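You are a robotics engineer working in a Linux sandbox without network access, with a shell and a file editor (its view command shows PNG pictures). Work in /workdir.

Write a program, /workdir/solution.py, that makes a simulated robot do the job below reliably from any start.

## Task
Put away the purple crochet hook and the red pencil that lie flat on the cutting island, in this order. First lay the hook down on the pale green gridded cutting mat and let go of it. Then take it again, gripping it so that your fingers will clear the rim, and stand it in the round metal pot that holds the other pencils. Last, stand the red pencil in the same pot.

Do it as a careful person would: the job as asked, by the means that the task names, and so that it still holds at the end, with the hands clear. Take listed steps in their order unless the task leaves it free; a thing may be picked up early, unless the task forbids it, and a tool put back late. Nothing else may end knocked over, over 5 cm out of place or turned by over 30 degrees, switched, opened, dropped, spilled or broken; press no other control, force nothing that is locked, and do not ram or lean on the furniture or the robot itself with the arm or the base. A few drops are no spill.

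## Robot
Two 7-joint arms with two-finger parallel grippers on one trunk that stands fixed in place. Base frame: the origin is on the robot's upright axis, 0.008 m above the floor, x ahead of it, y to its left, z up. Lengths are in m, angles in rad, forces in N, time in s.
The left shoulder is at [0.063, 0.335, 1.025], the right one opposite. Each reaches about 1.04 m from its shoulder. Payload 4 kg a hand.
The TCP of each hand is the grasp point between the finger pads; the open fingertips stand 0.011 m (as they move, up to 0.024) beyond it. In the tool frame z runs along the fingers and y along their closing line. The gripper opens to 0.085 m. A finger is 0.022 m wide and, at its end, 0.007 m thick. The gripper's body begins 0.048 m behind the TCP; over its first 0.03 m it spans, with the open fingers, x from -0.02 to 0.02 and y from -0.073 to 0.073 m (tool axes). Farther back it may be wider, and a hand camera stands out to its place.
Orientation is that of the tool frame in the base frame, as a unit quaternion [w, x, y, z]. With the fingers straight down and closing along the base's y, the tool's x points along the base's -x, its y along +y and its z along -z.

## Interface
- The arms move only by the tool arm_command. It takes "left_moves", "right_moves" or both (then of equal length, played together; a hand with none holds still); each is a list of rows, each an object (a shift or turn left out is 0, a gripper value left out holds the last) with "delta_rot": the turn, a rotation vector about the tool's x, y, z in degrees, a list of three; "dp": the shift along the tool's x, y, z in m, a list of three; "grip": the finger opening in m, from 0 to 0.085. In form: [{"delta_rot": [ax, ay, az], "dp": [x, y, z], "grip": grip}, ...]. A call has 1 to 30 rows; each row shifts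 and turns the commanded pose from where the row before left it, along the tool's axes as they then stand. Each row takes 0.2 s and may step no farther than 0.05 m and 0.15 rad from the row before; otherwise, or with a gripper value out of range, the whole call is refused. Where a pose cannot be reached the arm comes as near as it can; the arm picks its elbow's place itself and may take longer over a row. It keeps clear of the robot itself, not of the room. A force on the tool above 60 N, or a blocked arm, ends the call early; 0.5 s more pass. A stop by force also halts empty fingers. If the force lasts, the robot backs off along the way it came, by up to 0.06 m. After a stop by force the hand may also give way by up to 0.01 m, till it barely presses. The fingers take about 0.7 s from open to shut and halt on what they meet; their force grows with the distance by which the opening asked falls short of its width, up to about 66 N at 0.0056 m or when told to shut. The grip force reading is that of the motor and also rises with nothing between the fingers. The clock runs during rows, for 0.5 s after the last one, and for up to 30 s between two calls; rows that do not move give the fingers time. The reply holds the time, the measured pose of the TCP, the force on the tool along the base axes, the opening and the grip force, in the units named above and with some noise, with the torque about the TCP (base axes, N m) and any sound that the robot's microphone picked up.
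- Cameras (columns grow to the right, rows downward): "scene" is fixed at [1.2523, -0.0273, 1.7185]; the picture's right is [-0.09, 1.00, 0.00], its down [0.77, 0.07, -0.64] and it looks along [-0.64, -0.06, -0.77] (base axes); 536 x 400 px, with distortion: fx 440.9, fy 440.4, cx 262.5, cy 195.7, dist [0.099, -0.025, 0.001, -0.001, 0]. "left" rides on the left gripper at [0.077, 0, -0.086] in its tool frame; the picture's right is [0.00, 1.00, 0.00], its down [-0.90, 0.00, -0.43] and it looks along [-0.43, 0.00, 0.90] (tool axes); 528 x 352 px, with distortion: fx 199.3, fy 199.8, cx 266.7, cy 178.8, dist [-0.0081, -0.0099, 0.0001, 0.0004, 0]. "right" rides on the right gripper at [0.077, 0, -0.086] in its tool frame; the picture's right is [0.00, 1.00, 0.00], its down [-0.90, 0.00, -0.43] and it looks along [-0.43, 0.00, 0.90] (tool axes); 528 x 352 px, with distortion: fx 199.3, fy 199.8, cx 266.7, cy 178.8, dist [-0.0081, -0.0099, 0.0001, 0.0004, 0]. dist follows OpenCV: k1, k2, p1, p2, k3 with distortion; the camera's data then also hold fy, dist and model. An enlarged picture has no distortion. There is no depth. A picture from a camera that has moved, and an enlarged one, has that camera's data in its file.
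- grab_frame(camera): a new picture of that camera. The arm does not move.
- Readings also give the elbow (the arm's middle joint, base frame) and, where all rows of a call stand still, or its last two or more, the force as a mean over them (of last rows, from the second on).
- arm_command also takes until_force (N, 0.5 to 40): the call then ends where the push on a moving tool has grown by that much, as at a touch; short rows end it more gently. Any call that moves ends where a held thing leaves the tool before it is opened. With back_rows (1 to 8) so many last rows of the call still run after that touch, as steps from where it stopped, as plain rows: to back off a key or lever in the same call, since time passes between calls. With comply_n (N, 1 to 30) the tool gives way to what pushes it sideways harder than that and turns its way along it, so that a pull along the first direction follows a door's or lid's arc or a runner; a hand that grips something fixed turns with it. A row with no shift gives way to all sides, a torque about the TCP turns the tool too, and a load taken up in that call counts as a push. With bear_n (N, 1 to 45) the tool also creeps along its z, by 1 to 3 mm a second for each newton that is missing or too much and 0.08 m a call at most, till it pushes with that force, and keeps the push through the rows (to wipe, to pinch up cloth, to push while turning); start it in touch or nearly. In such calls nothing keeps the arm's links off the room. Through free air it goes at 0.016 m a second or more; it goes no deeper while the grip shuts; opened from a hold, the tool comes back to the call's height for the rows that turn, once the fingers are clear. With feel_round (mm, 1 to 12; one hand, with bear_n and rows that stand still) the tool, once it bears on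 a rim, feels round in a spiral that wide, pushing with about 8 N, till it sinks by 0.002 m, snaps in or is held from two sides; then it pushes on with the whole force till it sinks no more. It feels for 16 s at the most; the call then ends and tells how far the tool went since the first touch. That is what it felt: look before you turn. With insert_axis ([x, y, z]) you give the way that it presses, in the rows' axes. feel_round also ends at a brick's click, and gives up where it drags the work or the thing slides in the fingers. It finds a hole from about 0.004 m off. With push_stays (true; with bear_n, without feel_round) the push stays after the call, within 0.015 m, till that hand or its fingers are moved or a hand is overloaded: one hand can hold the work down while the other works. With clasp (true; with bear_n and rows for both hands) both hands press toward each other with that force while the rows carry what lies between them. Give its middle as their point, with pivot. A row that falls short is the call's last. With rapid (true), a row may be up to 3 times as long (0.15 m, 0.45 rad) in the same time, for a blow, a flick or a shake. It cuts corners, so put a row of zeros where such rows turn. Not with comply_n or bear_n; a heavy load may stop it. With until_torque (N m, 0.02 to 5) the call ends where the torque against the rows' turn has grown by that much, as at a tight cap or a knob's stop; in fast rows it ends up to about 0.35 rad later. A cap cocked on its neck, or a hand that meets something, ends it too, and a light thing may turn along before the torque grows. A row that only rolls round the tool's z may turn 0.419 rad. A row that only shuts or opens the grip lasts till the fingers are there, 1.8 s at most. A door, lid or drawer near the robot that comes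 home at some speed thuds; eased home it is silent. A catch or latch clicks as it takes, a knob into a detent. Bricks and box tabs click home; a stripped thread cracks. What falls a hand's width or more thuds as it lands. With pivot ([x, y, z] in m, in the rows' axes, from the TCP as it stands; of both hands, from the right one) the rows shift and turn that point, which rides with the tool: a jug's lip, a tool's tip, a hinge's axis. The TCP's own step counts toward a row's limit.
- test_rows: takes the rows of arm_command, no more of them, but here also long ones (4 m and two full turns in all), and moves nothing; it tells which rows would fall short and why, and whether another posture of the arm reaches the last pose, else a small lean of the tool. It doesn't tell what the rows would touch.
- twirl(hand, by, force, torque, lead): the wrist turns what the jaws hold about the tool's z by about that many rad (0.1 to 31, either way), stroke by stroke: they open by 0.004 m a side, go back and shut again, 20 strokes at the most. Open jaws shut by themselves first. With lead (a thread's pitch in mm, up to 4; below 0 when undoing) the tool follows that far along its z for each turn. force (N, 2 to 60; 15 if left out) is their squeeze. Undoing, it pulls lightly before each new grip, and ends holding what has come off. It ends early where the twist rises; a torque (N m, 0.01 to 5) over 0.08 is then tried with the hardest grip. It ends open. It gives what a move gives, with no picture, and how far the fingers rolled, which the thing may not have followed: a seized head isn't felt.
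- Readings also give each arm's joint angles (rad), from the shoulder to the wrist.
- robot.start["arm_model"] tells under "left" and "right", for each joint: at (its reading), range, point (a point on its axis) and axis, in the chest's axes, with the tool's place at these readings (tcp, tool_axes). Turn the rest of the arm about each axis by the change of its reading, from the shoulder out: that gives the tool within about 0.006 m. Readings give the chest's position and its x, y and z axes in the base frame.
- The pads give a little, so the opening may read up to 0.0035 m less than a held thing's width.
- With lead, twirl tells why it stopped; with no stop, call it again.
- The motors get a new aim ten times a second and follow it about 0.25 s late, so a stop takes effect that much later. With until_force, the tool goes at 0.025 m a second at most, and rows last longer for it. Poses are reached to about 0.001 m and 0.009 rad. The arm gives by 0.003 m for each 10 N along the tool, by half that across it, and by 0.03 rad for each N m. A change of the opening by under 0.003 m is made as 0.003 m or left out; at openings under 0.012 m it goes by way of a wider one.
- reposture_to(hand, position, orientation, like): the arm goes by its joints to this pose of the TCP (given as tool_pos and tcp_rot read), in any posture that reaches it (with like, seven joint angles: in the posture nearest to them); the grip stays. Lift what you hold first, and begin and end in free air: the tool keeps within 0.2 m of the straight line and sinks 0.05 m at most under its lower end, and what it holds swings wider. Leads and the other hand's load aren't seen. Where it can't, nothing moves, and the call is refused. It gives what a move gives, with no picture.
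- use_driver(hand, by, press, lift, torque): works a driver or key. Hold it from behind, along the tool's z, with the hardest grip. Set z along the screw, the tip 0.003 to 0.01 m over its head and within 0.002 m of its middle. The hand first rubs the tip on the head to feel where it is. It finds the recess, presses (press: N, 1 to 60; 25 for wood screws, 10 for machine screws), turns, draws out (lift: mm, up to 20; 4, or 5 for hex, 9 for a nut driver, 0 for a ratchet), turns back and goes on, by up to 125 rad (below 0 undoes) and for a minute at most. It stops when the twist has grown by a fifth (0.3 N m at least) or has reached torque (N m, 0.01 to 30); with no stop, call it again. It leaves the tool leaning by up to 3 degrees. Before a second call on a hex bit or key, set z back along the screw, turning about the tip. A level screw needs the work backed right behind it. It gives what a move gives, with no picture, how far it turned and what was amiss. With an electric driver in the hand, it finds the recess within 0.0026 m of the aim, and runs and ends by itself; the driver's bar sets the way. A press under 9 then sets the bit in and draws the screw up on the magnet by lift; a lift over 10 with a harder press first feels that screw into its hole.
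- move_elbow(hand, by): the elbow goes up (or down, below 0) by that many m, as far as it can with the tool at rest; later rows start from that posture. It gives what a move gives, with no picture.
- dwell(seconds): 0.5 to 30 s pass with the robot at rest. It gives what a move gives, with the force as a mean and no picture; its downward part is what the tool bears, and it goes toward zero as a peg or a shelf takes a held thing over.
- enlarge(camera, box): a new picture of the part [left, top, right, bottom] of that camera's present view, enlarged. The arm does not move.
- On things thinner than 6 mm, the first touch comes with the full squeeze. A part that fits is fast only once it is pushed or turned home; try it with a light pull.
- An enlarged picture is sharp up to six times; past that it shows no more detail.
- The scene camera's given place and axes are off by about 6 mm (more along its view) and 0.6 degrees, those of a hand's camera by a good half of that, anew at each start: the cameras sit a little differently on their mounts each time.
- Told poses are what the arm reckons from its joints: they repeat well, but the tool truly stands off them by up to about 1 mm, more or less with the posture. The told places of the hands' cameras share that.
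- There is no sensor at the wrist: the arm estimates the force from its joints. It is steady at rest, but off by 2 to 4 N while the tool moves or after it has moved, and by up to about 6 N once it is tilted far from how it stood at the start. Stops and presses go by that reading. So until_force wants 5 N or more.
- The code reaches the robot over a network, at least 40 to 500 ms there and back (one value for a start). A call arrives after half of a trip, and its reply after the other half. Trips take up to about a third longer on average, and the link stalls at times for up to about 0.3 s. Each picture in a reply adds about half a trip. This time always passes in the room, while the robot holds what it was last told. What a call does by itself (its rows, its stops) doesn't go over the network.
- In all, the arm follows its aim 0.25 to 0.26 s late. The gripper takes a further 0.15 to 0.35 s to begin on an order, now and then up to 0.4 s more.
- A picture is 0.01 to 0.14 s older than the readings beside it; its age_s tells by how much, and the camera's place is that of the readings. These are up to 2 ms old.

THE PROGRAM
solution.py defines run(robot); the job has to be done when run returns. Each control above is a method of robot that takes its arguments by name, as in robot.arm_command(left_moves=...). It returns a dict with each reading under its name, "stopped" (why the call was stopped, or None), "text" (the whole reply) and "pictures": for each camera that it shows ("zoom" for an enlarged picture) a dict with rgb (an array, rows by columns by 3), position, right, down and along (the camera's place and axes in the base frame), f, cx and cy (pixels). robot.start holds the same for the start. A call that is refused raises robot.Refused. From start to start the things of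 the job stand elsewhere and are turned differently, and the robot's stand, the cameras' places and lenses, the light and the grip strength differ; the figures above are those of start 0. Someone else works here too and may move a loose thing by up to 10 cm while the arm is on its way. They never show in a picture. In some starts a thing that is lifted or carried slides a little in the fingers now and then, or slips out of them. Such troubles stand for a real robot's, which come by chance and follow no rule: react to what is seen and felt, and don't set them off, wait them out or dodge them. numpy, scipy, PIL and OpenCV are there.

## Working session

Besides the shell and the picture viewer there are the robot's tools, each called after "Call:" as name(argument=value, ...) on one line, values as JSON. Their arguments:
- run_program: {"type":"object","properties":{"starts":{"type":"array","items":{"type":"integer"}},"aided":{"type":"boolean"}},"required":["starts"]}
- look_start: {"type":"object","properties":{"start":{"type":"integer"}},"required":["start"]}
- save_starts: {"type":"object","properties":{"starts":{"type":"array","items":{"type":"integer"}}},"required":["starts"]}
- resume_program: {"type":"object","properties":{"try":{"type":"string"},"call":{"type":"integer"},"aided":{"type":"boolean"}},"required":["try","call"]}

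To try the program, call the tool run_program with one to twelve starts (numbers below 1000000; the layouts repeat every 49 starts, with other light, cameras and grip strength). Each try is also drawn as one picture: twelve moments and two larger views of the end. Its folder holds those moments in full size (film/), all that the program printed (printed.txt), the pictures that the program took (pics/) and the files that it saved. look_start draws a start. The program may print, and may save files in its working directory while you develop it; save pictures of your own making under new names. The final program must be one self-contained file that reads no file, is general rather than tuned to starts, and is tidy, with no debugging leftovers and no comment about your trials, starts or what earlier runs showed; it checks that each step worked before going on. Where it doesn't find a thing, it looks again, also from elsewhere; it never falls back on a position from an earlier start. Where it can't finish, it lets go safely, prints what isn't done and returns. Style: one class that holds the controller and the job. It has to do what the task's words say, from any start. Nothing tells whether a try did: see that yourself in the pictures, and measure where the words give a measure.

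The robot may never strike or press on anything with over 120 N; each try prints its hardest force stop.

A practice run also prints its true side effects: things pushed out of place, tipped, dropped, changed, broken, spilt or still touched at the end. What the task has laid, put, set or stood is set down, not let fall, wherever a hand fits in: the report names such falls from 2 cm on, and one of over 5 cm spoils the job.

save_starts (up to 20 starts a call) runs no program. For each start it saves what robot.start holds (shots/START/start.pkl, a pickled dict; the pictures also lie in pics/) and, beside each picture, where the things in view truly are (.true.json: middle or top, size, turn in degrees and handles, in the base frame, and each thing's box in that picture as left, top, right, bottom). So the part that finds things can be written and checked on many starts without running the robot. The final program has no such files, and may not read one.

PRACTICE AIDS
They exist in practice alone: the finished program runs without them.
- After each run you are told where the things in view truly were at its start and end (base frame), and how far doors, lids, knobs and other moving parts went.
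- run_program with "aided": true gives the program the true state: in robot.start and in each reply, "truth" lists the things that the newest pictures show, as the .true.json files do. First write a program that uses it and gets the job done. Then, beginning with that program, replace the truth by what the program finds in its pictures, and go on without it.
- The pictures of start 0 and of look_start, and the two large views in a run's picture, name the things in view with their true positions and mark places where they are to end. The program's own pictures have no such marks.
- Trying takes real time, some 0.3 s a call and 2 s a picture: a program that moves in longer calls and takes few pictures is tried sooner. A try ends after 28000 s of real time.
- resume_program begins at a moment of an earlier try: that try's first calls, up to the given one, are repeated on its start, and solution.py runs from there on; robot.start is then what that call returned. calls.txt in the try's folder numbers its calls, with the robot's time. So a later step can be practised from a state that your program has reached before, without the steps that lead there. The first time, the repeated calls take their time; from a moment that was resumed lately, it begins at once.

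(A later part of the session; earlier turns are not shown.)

Call:
run_program(starts=[616284,480708,35583,580932,667163,267468,234948,424582,105593,533844,484827,969363])

```text
start 616284: the program ran to its end; ended at 517 s after 282 calls; force stops 0; side effects: none; picture: runs/062_start616284/film.png
truly, at the start (base frame, m): crochet hook middle [0.72, -0.149, 0.932], turned 4.0 degrees; cutting mat top [0.927, 0.028, 0.929], turned -88.0 degrees; pencil middle [0.544, -0.12, 0.93], turned -92.0 degrees; pencil middle [0.47, -0.027, 1.01], turned -93.0 degrees; pencil middle [0.449, -0.051, 1.014], turned -93.0 degrees; pencil middle [0.507, -0.028, 1.022], turned -93.0 degrees; pencil middle [0.475, -0.097, 1.016], turned -93.0 degrees; pencil middle [0.496, -0.097, 1.013], turned -94.0 degrees; pencil middle [0.525, -0.055, 1.018], turned -93.0 degrees; pencil pot middle [0.486, -0.062, 0.986], turned -93.0 degrees; pattern portfolio middle [0.588, 0.245, 0.97], turned -90.0 degrees; pattern portfolio middle [0.587, 0.236, 0.962], turned -78.0 degrees; pattern portfolio middle [0.584, 0.237, 0.951], turned -89.0 degrees; pattern portfolio middle [0.589, 0.227, 0.932], turned -86.0 degrees; pattern portfolio middle [0.596, 0.242, 0.941], turned -78.0 degrees; thread catcher middle [0.361, -0.177, 0.797], turned -93.0 degrees
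truly, at the end (base frame, m): crochet hook middle [0.46, -0.077, 1.002], turned -46.0 degrees; cutting mat top [0.928, 0.028, 0.929], turned -88.0 degrees; pencil pot top [0.486, -0.061, 0.93], turned -93.0 degrees; pencil middle [0.513, -0.08, 1.009], turned 34.0 degrees; pattern portfolio middle [0.588, 0.245, 0.97], turned -90.0 degrees; pencil middle [0.475, -0.096, 1.016], turned -93.0 degrees; pattern portfolio middle [0.587, 0.236, 0.962], turned -78.0 degrees; pattern portfolio middle [0.584, 0.237, 0.951], turned -89.0 degrees; pencil middle [0.496, -0.096, 1.013], turned -93.0 degrees; thread catcher middle [0.361, -0.177, 0.797], turned -93.0 degrees
truly, parts that move: near island drawer slides from 0 (shut) to 312 (open) mm: 0 at the start, 0 to 0 on the way, 0 at the end
stopped in row 14 (left hand): the held thing left the tool; the commanded pose is now the measured one
stopped in row 15 (left hand): the held thing left the tool; the commanded pose is now the measured one
stopped in row 20 (right hand): the held thing left the tool; the commanded pose is now the measured one
the pencil is not where it was expected
stopped in row 6 (right hand): the held thing left the tool; the commanded pose is now the measured one
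the pencil has turned in the fingers

start 480708: the program ran to its end; ended at 387 s after 221 calls; force stops 0; side effects: none; picture: runs/062_start480708/film.png
truly, at the start (base frame, m): crochet hook middle [0.726, -0.061, 0.938], turned 22.0 degrees; cutting mat top [0.754, -0.306, 0.935], turned 176.0 degrees; pencil middle [0.653, 0.081, 0.936], turned 178.0 degrees; thread tangle middle [0.528, -0.151, 0.94], turned -121.0 degrees; marking chalk middle [0.619, -0.239, 0.939], turned -164.0 degrees; thread tangle middle [0.517, -0.411, 0.94], turned -119.0 degrees; thimble middle [0.595, -0.356, 0.946], turned 176.0 degrees; pin box middle [0.545, 0.028, 0.962], turned -4.0 degrees; pencil middle [0.678, 0.15, 1.022], turned 176.0 degrees; pencil middle [0.677, 0.128, 1.019], turned 175.0 degrees; thread catcher middle [0.599, 0.265, 0.803], turned 176.0 degrees; cutting mat middle [0.754, -0.306, 0.934], turned 176.0 degrees; near island drawer middle [0.639, -0.187, 0.776], slid to 0.0 (shut 0.0, open 0.312); pencil middle [0.719, 0.099, 1.024], turned 176.0 degrees; pencil middle [0.723, 0.175, 1.02], turned 176.0 degrees; pencil pot middle [0.712, 0.137, 0.992], turned 176.0 degrees
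truly, at the end (base frame, m): crochet hook middle [0.695, 0.112, 1.008], turned -122.0 degrees; cutting mat top [0.754, -0.306, 0.935], turned 176.0 degrees; pencil pot top [0.712, 0.137, 0.936], turned 176.0 degrees; pencil middle [0.702, 0.17, 1.015], turned 46.0 degrees; thread tangle middle [0.517, -0.411, 0.94], turned -119.0 degrees; thimble middle [0.596, -0.356, 0.946], turned 176.0 degrees
truly, parts that move: near island drawer slides from 0 (shut) to 312 (open) mm: 0 at the start, 0 to 0 on the way, 0 at the end
the hook is not where it was expected
stopped in row 1 (left hand): the held thing left the tool; the commanded pose is now the measured one
stopped in row 5 (right hand): the held thing left the tool; the commanded pose is now the measured one

start 35583: the program ran to its end; ended at 542 s after 252 calls; force stops 0; side effects: none; picture: runs/062_start35583/film.png
truly, at the start (base frame, m): crochet hook middle [0.774, 0.06, 0.942], turned -177.0 degrees; cutting mat top [0.804, -0.215, 0.939], turned -175.0 degrees; pencil middle [0.645, 0.153, 0.94], turned -173.0 degrees; thread tangle middle [0.557, -0.096, 0.944], turned -113.0 degrees; pin box middle [0.547, 0.084, 0.949], turned -175.0 degrees; pencil middle [0.66, 0.224, 1.026], turned -175.0 degrees; pencil middle [0.663, 0.203, 1.023], turned -176.0 degrees; marking chalk middle [0.66, -0.169, 0.943], turned -155.0 degrees; thread catcher middle [0.565, 0.326, 0.807], turned -175.0 degrees; pencil middle [0.708, 0.18, 1.028], turned -175.0 degrees; pencil middle [0.701, 0.256, 1.024], turned -175.0 degrees; pencil pot middle [0.696, 0.217, 0.996], turned -175.0 degrees; thread tangle middle [0.585, -0.354, 0.944], turned -111.0 degrees; thimble middle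 [0.654, -0.288, 0.95], turned -175.0 degrees; pencil middle [0.732, 0.202, 1.032], turned -175.0 degrees; pencil middle [0.728, 0.238, 1.02], turned -175.0 degrees
truly, at the end (base frame, m): crochet hook middle [0.677, 0.244, 1.012], turned -138.0 degrees; cutting mat top [0.804, -0.215, 0.939], turned -175.0 degrees; pencil pot top [0.696, 0.217, 0.94], turned -175.0 degrees; pencil middle [0.684, 0.187, 1.019], turned 131.0 degrees; thread tangle middle [0.585, -0.354, 0.944], turned -111.0 degrees
truly, parts that move: near island drawer slides from 0 (shut) to 312 (open) mm: 0 at the start, 0 to 0 on the way, 0 at the end
the hook is not where it was expected
stopped in row 5 (left hand): the held thing left the tool; the commanded pose is now the measured one
stopped in row 20 (left hand): the held thing left the tool; the commanded pose is now the measured one

start 580932: the program ran to its end; ended at 389 s after 179 calls; force stops 0; side effects: none; picture: runs/062_start580932/film.png
truly, at the start (base frame, m): crochet hook middle [0.695, 0.048, 0.936], turned 178.0 degrees; cutting mat top [0.815, -0.19, 0.933], turned -173.0 degrees; pencil middle [0.645, 0.172, 0.935], turned -173.0 degrees; thread tangle middle [0.565, -0.08, 0.938], turned -111.0 degrees; marking chalk middle [0.67, -0.15, 0.938], turned -153.0 degrees; pin box middle [0.548, 0.1, 0.943], turned -173.0 degrees; thread tangle middle [0.601, -0.337, 0.938], turned -109.0 degrees; thimble middle [0.669, -0.269, 0.944], turned -173.0 degrees; thread catcher middle [0.557, 0.342, 0.802], turned -173.0 degrees; pencil middle [0.683, 0.216, 1.021], turned -174.0 degrees; pencil middle [0.687, 0.195, 1.017], turned -175.0 degrees; cutting mat middle [0.815, -0.19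, 0.932], turned -173.0 degrees; near island drawer middle [0.68, -0.095, 0.775], slid to 0.0 (shut 0.0, open 0.312); pencil middle [0.733, 0.173, 1.022], turned -174.0 degrees
truly, at the end (base frame, m): crochet hook middle [0.704, 0.184, 1.006], turned -35.0 degrees; cutting mat top [0.815, -0.19, 0.933], turned -173.0 degrees; pencil pot top [0.72, 0.21, 0.935], turned -174.0 degrees; pencil middle [0.7, 0.238, 1.014], turned 31.0 degrees; thread tangle middle [0.601, -0.337, 0.938], turned -109.0 degrees
truly, parts that move: near island drawer slides from 0 (shut) to 312 (open) mm: 0 at the start, 0 to 0 on the way, 0 at the end
the hook is not where it was expected

start 667163: the program ran to its end; ended at 342 s after 168 calls; force stops 0; side effects: none; picture: runs/062_start667163/film.png
truly, at the start (base frame, m): crochet hook middle [0.699, -0.002, 0.937], turned 126.0 degrees; cutting mat top [0.797, -0.225, 0.934], turned -177.0 degrees; pencil pot top [0.701, 0.21, 0.936], turned -177.0 degrees; pencil middle [0.648, 0.146, 0.936], turned -175.0 degrees; pin box middle [0.548, 0.08, 0.944], turned -177.0 degrees; thread tangle middle [0.554, -0.1, 0.939], turned -114.0 degrees; pencil middle [0.664, 0.217, 1.022], turned -177.0 degrees; pencil middle [0.667, 0.196, 1.018], turned -177.0 degrees; thread catcher middle [0.572, 0.322, 0.803], turned -177.0 degrees; pencil middle [0.712, 0.172, 1.023], turned -177.0 degrees; marking chalk middle [0.655, -0.176, 0.939], turned -157.0 degrees; pencil middle [0.707, 0.248, 1.019], turned -177.0 degrees; pencil pot middle [0.701, 0.21, 0.992], turned -177.0 degrees; thread tangle middle [0.575, -0.359, 0.939], turned -112.0 degrees; pencil middle [0.736, 0.193, 1.027], turned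 -176.0 degrees; thimble middle [0.646, -0.295, 0.945], turned -177.0 degrees
truly, at the end (base frame, m): crochet hook middle [0.688, 0.182, 1.007], turned -27.0 degrees; cutting mat top [0.797, -0.225, 0.934], turned -177.0 degrees; pencil pot top [0.701, 0.21, 0.936], turned -177.0 degrees; pencil middle [0.688, 0.242, 1.014], turned 75.0 degrees; thread tangle middle [0.575, -0.359, 0.939], turned -112.0 degrees
truly, parts that move: near island drawer slides from 0 (shut) to 312 (open) mm: 0 at the start, 0 to 0 on the way, 0 at the end

start 267468: the program ran to its end; ended at 299 s after 154 calls; force stops 0; side effects: none; picture: runs/062_start267468/film.png
truly, at the start (base frame, m): crochet hook middle [0.708, -0.01, 0.929], turned 122.0 degrees; cutting mat top [0.804, -0.241, 0.926], turned -177.0 degrees; pencil middle [0.661, 0.133, 0.927], turned -176.0 degrees; thread tangle middle [0.563, -0.112, 0.931], turned -115.0 degrees; marking chalk middle [0.662, -0.19, 0.93], turned -157.0 degrees; pin box middle [0.56, 0.068, 0.953], turned 3.0 degrees; thread tangle middle [0.58, -0.372, 0.931], turned -113.0 degrees; thimble middle [0.652, -0.308, 0.937], turned -177.0 degrees; pencil middle [0.679, 0.203, 1.014], turned -178.0 degrees; pencil middle [0.681, 0.182, 1.01], turned -178.0 degrees; thread catcher middle [0.588, 0.309, 0.794], turned -177.0 degrees; pencil middle [0.725, 0.157, 1.015], turned -177.0 degrees; pencil middle [0.721, 0.233, 1.011], turned -177.0 degrees; pencil pot middle [0.715, 0.195, 0.983], turned -177.0 degrees; near island drawer middle [0.677, -0.136, 0.767], slid to 0.0 (shut 0.0, open 0.312); cutting mat middle [0.804, -0.241, 0.925], turned -177.0 degrees
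truly, at the end (base frame, m): crochet hook middle [0.698, 0.169, 0.999], turned -39.0 degrees; cutting mat top [0.804, -0.241, 0.926], turned -177.0 degrees; pencil pot top [0.715, 0.195, 0.927], turned -177.0 degrees; pencil middle [0.698, 0.224, 1.006], turned 49.0 degrees; thread tangle middle [0.58, -0.372, 0.931], turned -113.0 degrees
truly, parts that move: near island drawer slides from 0 (shut) to 312 (open) mm: 0 at the start, 0 to 0 on the way, 0 at the end

start 234948: the program ran to its end; ended at 336 s after 183 calls; force stops 0; side effects: none; picture: runs/062_start234948/film.png
truly, at the start (base frame, m): crochet hook middle [0.649, -0.043, 0.936], turned -33.0 degrees; cutting mat top [0.902, 0.023, 0.933], turned -95.0 degrees; pencil middle [0.512, -0.068, 0.934], turned -95.0 degrees; pencil middle [0.521, -0.031, 1.022], turned 174.0 degrees; pencil middle [0.481, 0.0, 1.017], turned 173.0 degrees; pencil middle [0.483, 0.022, 1.021], turned 173.0 degrees; pencil middle [0.53, 0.044, 1.018], turned 173.0 degrees; pencil middle [0.549, -0.015, 1.026], turned 174.0 degrees; pin box middle [0.563, -0.178, 0.943], turned -95.0 degrees; pencil middle [0.552, 0.022, 1.014], turned 173.0 degrees; pencil pot middle [0.517, 0.008, 0.99], turned 174.0 degrees; pattern portfolio middle [0.57, 0.294, 0.974], turned -92.0 degrees; pattern portfolio middle [0.569, 0.285, 0.966], turned -80.0 degrees; pattern portfolio middle [0.567, 0.287, 0.955], turned -91.0 degrees; thread catcher middle [0.328, -0.119, 0.801], turned -95.0 degrees; pattern portfolio middle [0.571, 0.276, 0.936], turned -88.0 degrees
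truly, at the end (base frame, m): crochet hook middle [0.506, 0.035, 1.006], turned 122.0 degrees; cutting mat top [0.902, 0.024, 0.933], turned -95.0 degrees; pencil pot top [0.517, 0.008, 0.934], turned 174.0 degrees; pencil middle [0.503, -0.024, 1.013], turned 111.0 degrees; pattern portfolio middle [0.57, 0.294, 0.974], turned -92.0 degrees; pattern portfolio middle [0.569, 0.285, 0.966], turned -80.0 degrees; pattern portfolio middle [0.567, 0.287, 0.955], turned -91.0 degrees; pattern portfolio middle [0.579, 0.291, 0.945], turned -80.0 degrees; pattern portfolio middle [0.571, 0.276, 0.936], turned -88.0 degrees
stopped in row 5 (left hand): the held thing left the tool; the commanded pose is now the measured one

start 424582: the program ran to its end; ended at 501 s after 270 calls; force stops 0; side effects: none; picture: runs/062_start424582/film.png
truly, at the start (base frame, m): crochet hook middle [0.732, 0.053, 0.935], turned 4.0 degrees; cutting mat top [0.781, -0.211, 0.932], turned -174.0 degrees; pencil pot top [0.686, 0.283, 0.933], turned 89.0 degrees; pencil middle [0.619, 0.155, 0.933], turned -174.0 degrees; thread tangle middle [0.533, -0.095, 0.937], turned -112.0 degrees; marking chalk middle [0.637, -0.167, 0.936], turned -154.0 degrees; thimble middle [0.633, -0.286, 0.943], turned -174.0 degrees; thread tangle middle [0.564, -0.353, 0.937], turned -110.0 degrees; pin box middle [0.52, 0.085, 0.942], turned -174.0 degrees; pencil middle [0.647, 0.275, 1.021], turned 89.0 degrees; pencil middle [0.667, 0.248, 1.025], turned 90.0 degrees; thread catcher middle [0.535, 0.327, 0.8], turned -174.0 degrees; cutting mat middle [0.781, -0.211, 0.931], turned -174.0 degrees; pencil middle [0.674, 0.318, 1.016], turned 89.0 degrees; pencil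 middle [0.703, 0.25, 1.013], turned 89.0 degrees; pencil pot middle [0.686, 0.283, 0.989], turned 89.0 degrees
truly, at the end (base frame, m): crochet hook middle [0.661, 0.302, 1.005], turned -138.0 degrees; cutting mat top [0.781, -0.211, 0.932], turned -174.0 degrees; pencil pot top [0.686, 0.283, 0.933], turned 89.0 degrees; pencil middle [0.712, 0.301, 1.012], turned 70.0 degrees; thread tangle middle [0.564, -0.353, 0.937], turned -110.0 degrees; pencil middle [0.647, 0.275, 1.021], turned 89.0 degrees; pencil middle [0.674, 0.318, 1.016], turned 89.0 degrees; thread catcher middle [0.535, 0.327, 0.8], turned -174.0 degrees
truly, parts that move: near island drawer slides from 0 (shut) to 312 (open) mm: 0 at the start, 0 to 0 on the way, 0 at the end
the hook is not where it was expected
the hook is not where it was expected
the pencil has turned in the fingers
stopped in row 24 (left hand): the held thing left the tool; the commanded pose is now the measured one

start 105593: the program ran to its end; ended at 324 s after 187 calls; force stops 0; side effects: none; picture: runs/062_start105593/film.png
truly, at the start (base frame, m): crochet hook middle [0.604, -0.006, 0.942], turned 63.0 degrees; cutting mat top [0.901, 0.073, 0.939], turned -85.0 degrees; pencil middle [0.533, -0.084, 0.94], turned -84.0 degrees; pencil middle [0.461, -0.069, 1.026], turned -86.0 degrees; pencil middle [0.483, -0.066, 1.023], turned -86.0 degrees; pencil middle [0.43, -0.028, 1.024], turned -85.0 degrees; pencil middle [0.484, 0.003, 1.032], turned -85.0 degrees; pencil middle [0.448, -0.001, 1.02], turned -85.0 degrees; pencil middle [0.506, -0.021, 1.028], turned -85.0 degrees; pencil pot middle [0.468, -0.033, 0.996], turned -85.0 degrees; pattern portfolio middle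 [0.529, 0.284, 0.98], turned -83.0 degrees; pattern portfolio middle [0.529, 0.275, 0.972], turned -71.0 degrees; pattern portfolio middle [0.526, 0.276, 0.961], turned -81.0 degrees; thread catcher middle [0.359, -0.164, 0.807], turned -85.0 degrees; pattern portfolio middle [0.532, 0.266, 0.942], turned -78.0 degrees; pin box middle [0.601, -0.182, 0.949], turned -85.0 degrees
truly, at the end (base frame, m): crochet hook middle [0.444, -0.05, 1.012], turned -49.0 degrees; cutting mat top [0.901, 0.073, 0.939], turned -85.0 degrees; pencil pot top [0.468, -0.033, 0.94], turned -85.0 degrees; pencil middle [0.501, -0.046, 1.019], turned -180.0 degrees; pattern portfolio middle [0.529, 0.284, 0.98], turned -83.0 degrees; pattern portfolio middle [0.529, 0.275, 0.972], turned -71.0 degrees; pattern portfolio middle [0.526, 0.276, 0.961], turned -81.0 degrees; pattern portfolio middle [0.537, 0.282, 0.951], turned -70.0 degrees; pattern portfolio middle [0.532, 0.266, 0.942], turned -78.0 degrees; pencil middle [0.461, -0.069, 1.026], turned -86.0 degrees
truly, parts that move: near island drawer slides from 0 (shut) to 312 (open) mm: 0 at the start, 0 to 0 on the way, 0 at the end
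stopped in row 14 (left hand): the held thing left the tool; the commanded pose is now the measured one
the pencil is not where it was expected

start 533844: the program ran to its end; ended at 583 s after 292 calls; force stops 0; side effects: none; picture: runs/062_start533844/film.png
truly, at the start (base frame, m): crochet hook middle [0.695, -0.042, 0.935], turned -122.0 degrees; cutting mat top [0.779, -0.278, 0.932], turned 180.0 degrees; pencil middle [0.654, 0.102, 0.934], turned -179.0 degrees; pin box middle [0.55, 0.043, 0.942], turned 180.0 degrees; pencil middle [0.674, 0.172, 1.02], turned 180.0 degrees; pencil middle [0.675, 0.151, 1.016], turned 179.0 degrees; thread tangle middle [0.545, -0.137, 0.937], turned -118.0 degrees; thread catcher middle [0.588, 0.282, 0.801], turned 180.0 degrees; pencil middle [0.718, 0.2, 1.017], turned 180.0 degrees; pencil middle [0.718, 0.124, 1.021], turned 180.0 degrees; pencil pot middle [0.71, 0.163, 0.99], turned 180.0 degrees; pencil middle [0.744, 0.144, 1.025], turned -180.0 degrees; pencil middle [0.743, 0.18, 1.014], turned 180.0 degrees; marking chalk middle [0.64, -0.22, 0.937], turned -160.0 degrees; thread tangle middle [0.549, -0.397, 0.937], turned -116.0 degrees; thimble middle [0.624, -0.337, 0.944], turned 180.0 degrees
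truly, at the end (base frame, m): crochet hook middle [0.692, 0.141, 1.004], turned -39.0 degrees; cutting mat top [0.78, -0.278, 0.932], turned 180.0 degrees; pencil pot top [0.71, 0.163, 0.934], turned 180.0 degrees; pencil middle [0.696, 0.194, 1.013], turned 31.0 degrees; thread tangle middle [0.549, -0.397, 0.937], turned -116.0 degrees; thimble middle [0.625, -0.338, 0.944], turned 180.0 degrees
truly, parts that move: near island drawer slides from 0 (shut) to 312 (open) mm: 0 at the start, 0 to 0 on the way, 0 at the end
the pencil is not where it was expected
stopped in row 26 (left hand): the held thing left the tool; the commanded pose is now the measured one
stopped in row 23 (left hand): the held thing left the tool; the commanded pose is now the measured one

start 484827: the program ran to its end; ended at 331 s after 178 calls; force stops 0; side effects: none; picture: runs/062_start484827/film.png
truly, at the start (base frame, m): crochet hook middle [0.646, -0.008, 0.937], turned -143.0 degrees; cutting mat top [0.879, 0.084, 0.934], turned -85.0 degrees; pencil middle [0.513, -0.077, 0.936], turned -83.0 degrees; pencil middle [0.463, 0.009, 1.027], turned -84.0 degrees; pencil middle [0.427, 0.004, 1.016], turned -85.0 degrees; pencil middle [0.485, -0.015, 1.023], turned -85.0 degrees; pencil middle [0.409, -0.022, 1.019], turned -85.0 degrees; pencil pot middle [0.448, -0.027, 0.992], turned -85.0 degrees; pattern portfolio middle [0.505, 0.282, 0.968], turned -70.0 degrees; pattern portfolio middle [0.504, 0.29, 0.976], turned -82.0 degrees; pencil middle [0.441, -0.063, 1.022], turned -85.0 degrees; pencil middle [0.463, -0.06, 1.018], turned -85.0 degrees; pattern portfolio middle [0.502, 0.283, 0.957], turned -81.0 degrees; pattern portfolio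 middle [0.508, 0.273, 0.938], turned -78.0 degrees; pattern portfolio middle [0.513, 0.289, 0.947], turned -70.0 degrees; thread catcher middle [0.34, -0.159, 0.803], turned -85.0 degrees
truly, at the end (base frame, m): crochet hook middle [0.42, -0.045, 1.008], turned -50.0 degrees; cutting mat top [0.879, 0.084, 0.934], turned -85.0 degrees; pencil pot top [0.448, -0.027, 0.936], turned -85.0 degrees; pencil middle [0.478, -0.04, 1.014], turned -126.0 degrees; pattern portfolio middle [0.504, 0.29, 0.976], turned -82.0 degrees; pattern portfolio middle [0.505, 0.282, 0.968], turned -70.0 degrees; pattern portfolio middle [0.502, 0.283, 0.957], turned -81.0 degrees; pattern portfolio middle [0.513, 0.289, 0.947], turned -70.0 degrees; pattern portfolio middle [0.508, 0.273, 0.938], turned -78.0 degrees; pencil middle [0.441, -0.063, 1.022], turned -84.0 degrees
truly, parts that move: near island drawer slides from 0 (shut) to 312 (open) mm: 0 at the start, 0 to 0 on the way, 0 at the end
stopped in row 4 (left hand): the held thing left the tool; the commanded pose is now the measured one

start 969363: the program ran to its end; ended at 273 s after 144 calls; force stops 0; side effects: none; picture: runs/062_start969363/film.png
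truly, at the start (base frame, m): crochet hook middle [0.664, 0.014, 0.943], turned 57.0 degrees; cutting mat top [0.926, 0.039, 0.94], turned -96.0 degrees; pencil middle [0.534, -0.046, 0.941], turned -95.0 degrees; pencil middle [0.467, 0.051, 1.021], turned -96.0 degrees; pencil middle [0.503, 0.049, 1.033], turned -96.0 degrees; pencil middle [0.444, 0.029, 1.025], turned -96.0 degrees; pencil middle [0.52, 0.021, 1.029], turned -96.0 degrees; pencil pot middle [0.481, 0.016, 0.998], turned -96.0 degrees; pencil middle [0.467, -0.018, 1.028], turned -96.0 degrees; pencil middle [0.489, -0.019, 1.024], turned -97.0 degrees; pattern portfolio middle [0.6, 0.316, 0.982], turned -94.0 degrees; pattern portfolio middle [0.598, 0.307, 0.974], turned -82.0 degrees; pattern portfolio middle [0.596, 0.309, 0.963], turned -92.0 degrees; pattern portfolio middle [0.6, 0.298, 0.944], turned -89.0 degrees; pattern portfolio middle [0.608, 0.313, 0.953], turned -81.0 degrees; thread catcher middle [0.349, -0.092, 0.809], turned -96.0 degrees
truly, at the end (base frame, m): crochet hook middle [0.456, 0.002, 1.013], turned -50.0 degrees; cutting mat top [0.926, 0.039, 0.94], turned -96.0 degrees; pencil pot top [0.481, 0.017, 0.942], turned -96.0 degrees; pencil middle [0.51, 0.001, 1.02], turned -149.0 degrees; pattern portfolio middle [0.6, 0.316, 0.982], turned -94.0 degrees; pattern portfolio middle [0.598, 0.307, 0.974], turned -82.0 degrees; pattern portfolio middle [0.596, 0.309, 0.963], turned -92.0 degrees; pattern portfolio middle [0.608, 0.313, 0.953], turned -81.0 degrees; pattern portfolio middle [0.6, 0.298, 0.944], turned -89.0 degrees
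truly, parts that move: near island drawer slides from 0 (shut) to 312 (open) mm: 0 at the start, 0 to 0 on the way, 0 at the end
```

```bash
cd /workdir && cat dev/matpics2.py | head -40; python3 dev/matpics2.py runs/062_*
```

```text
import glob,json,sys,cv2,numpy as np
rows=[]
for d in sys.argv[1:]:
    low=[f for f in sorted(glob.glob(d+'/pics/*_zoom.json')) if json.load(open(f))['position'][2]<1.17][:5]
    row=[]
    for f in low:
        t=cv2.resize(cv2.imread(f[:-4]+'png'),(225,150),interpolation=cv2.INTER_AREA)
        cv2.putText(t,d.split('start')[1]+' '+f.split('/')[-1][:3],(2,14),0,0.5,(0,0,255),2); row.append(t)
    rows.append(np.hstack(row))
cv2.imwrite('view/matpics2.png',np.vstack(rows))
```

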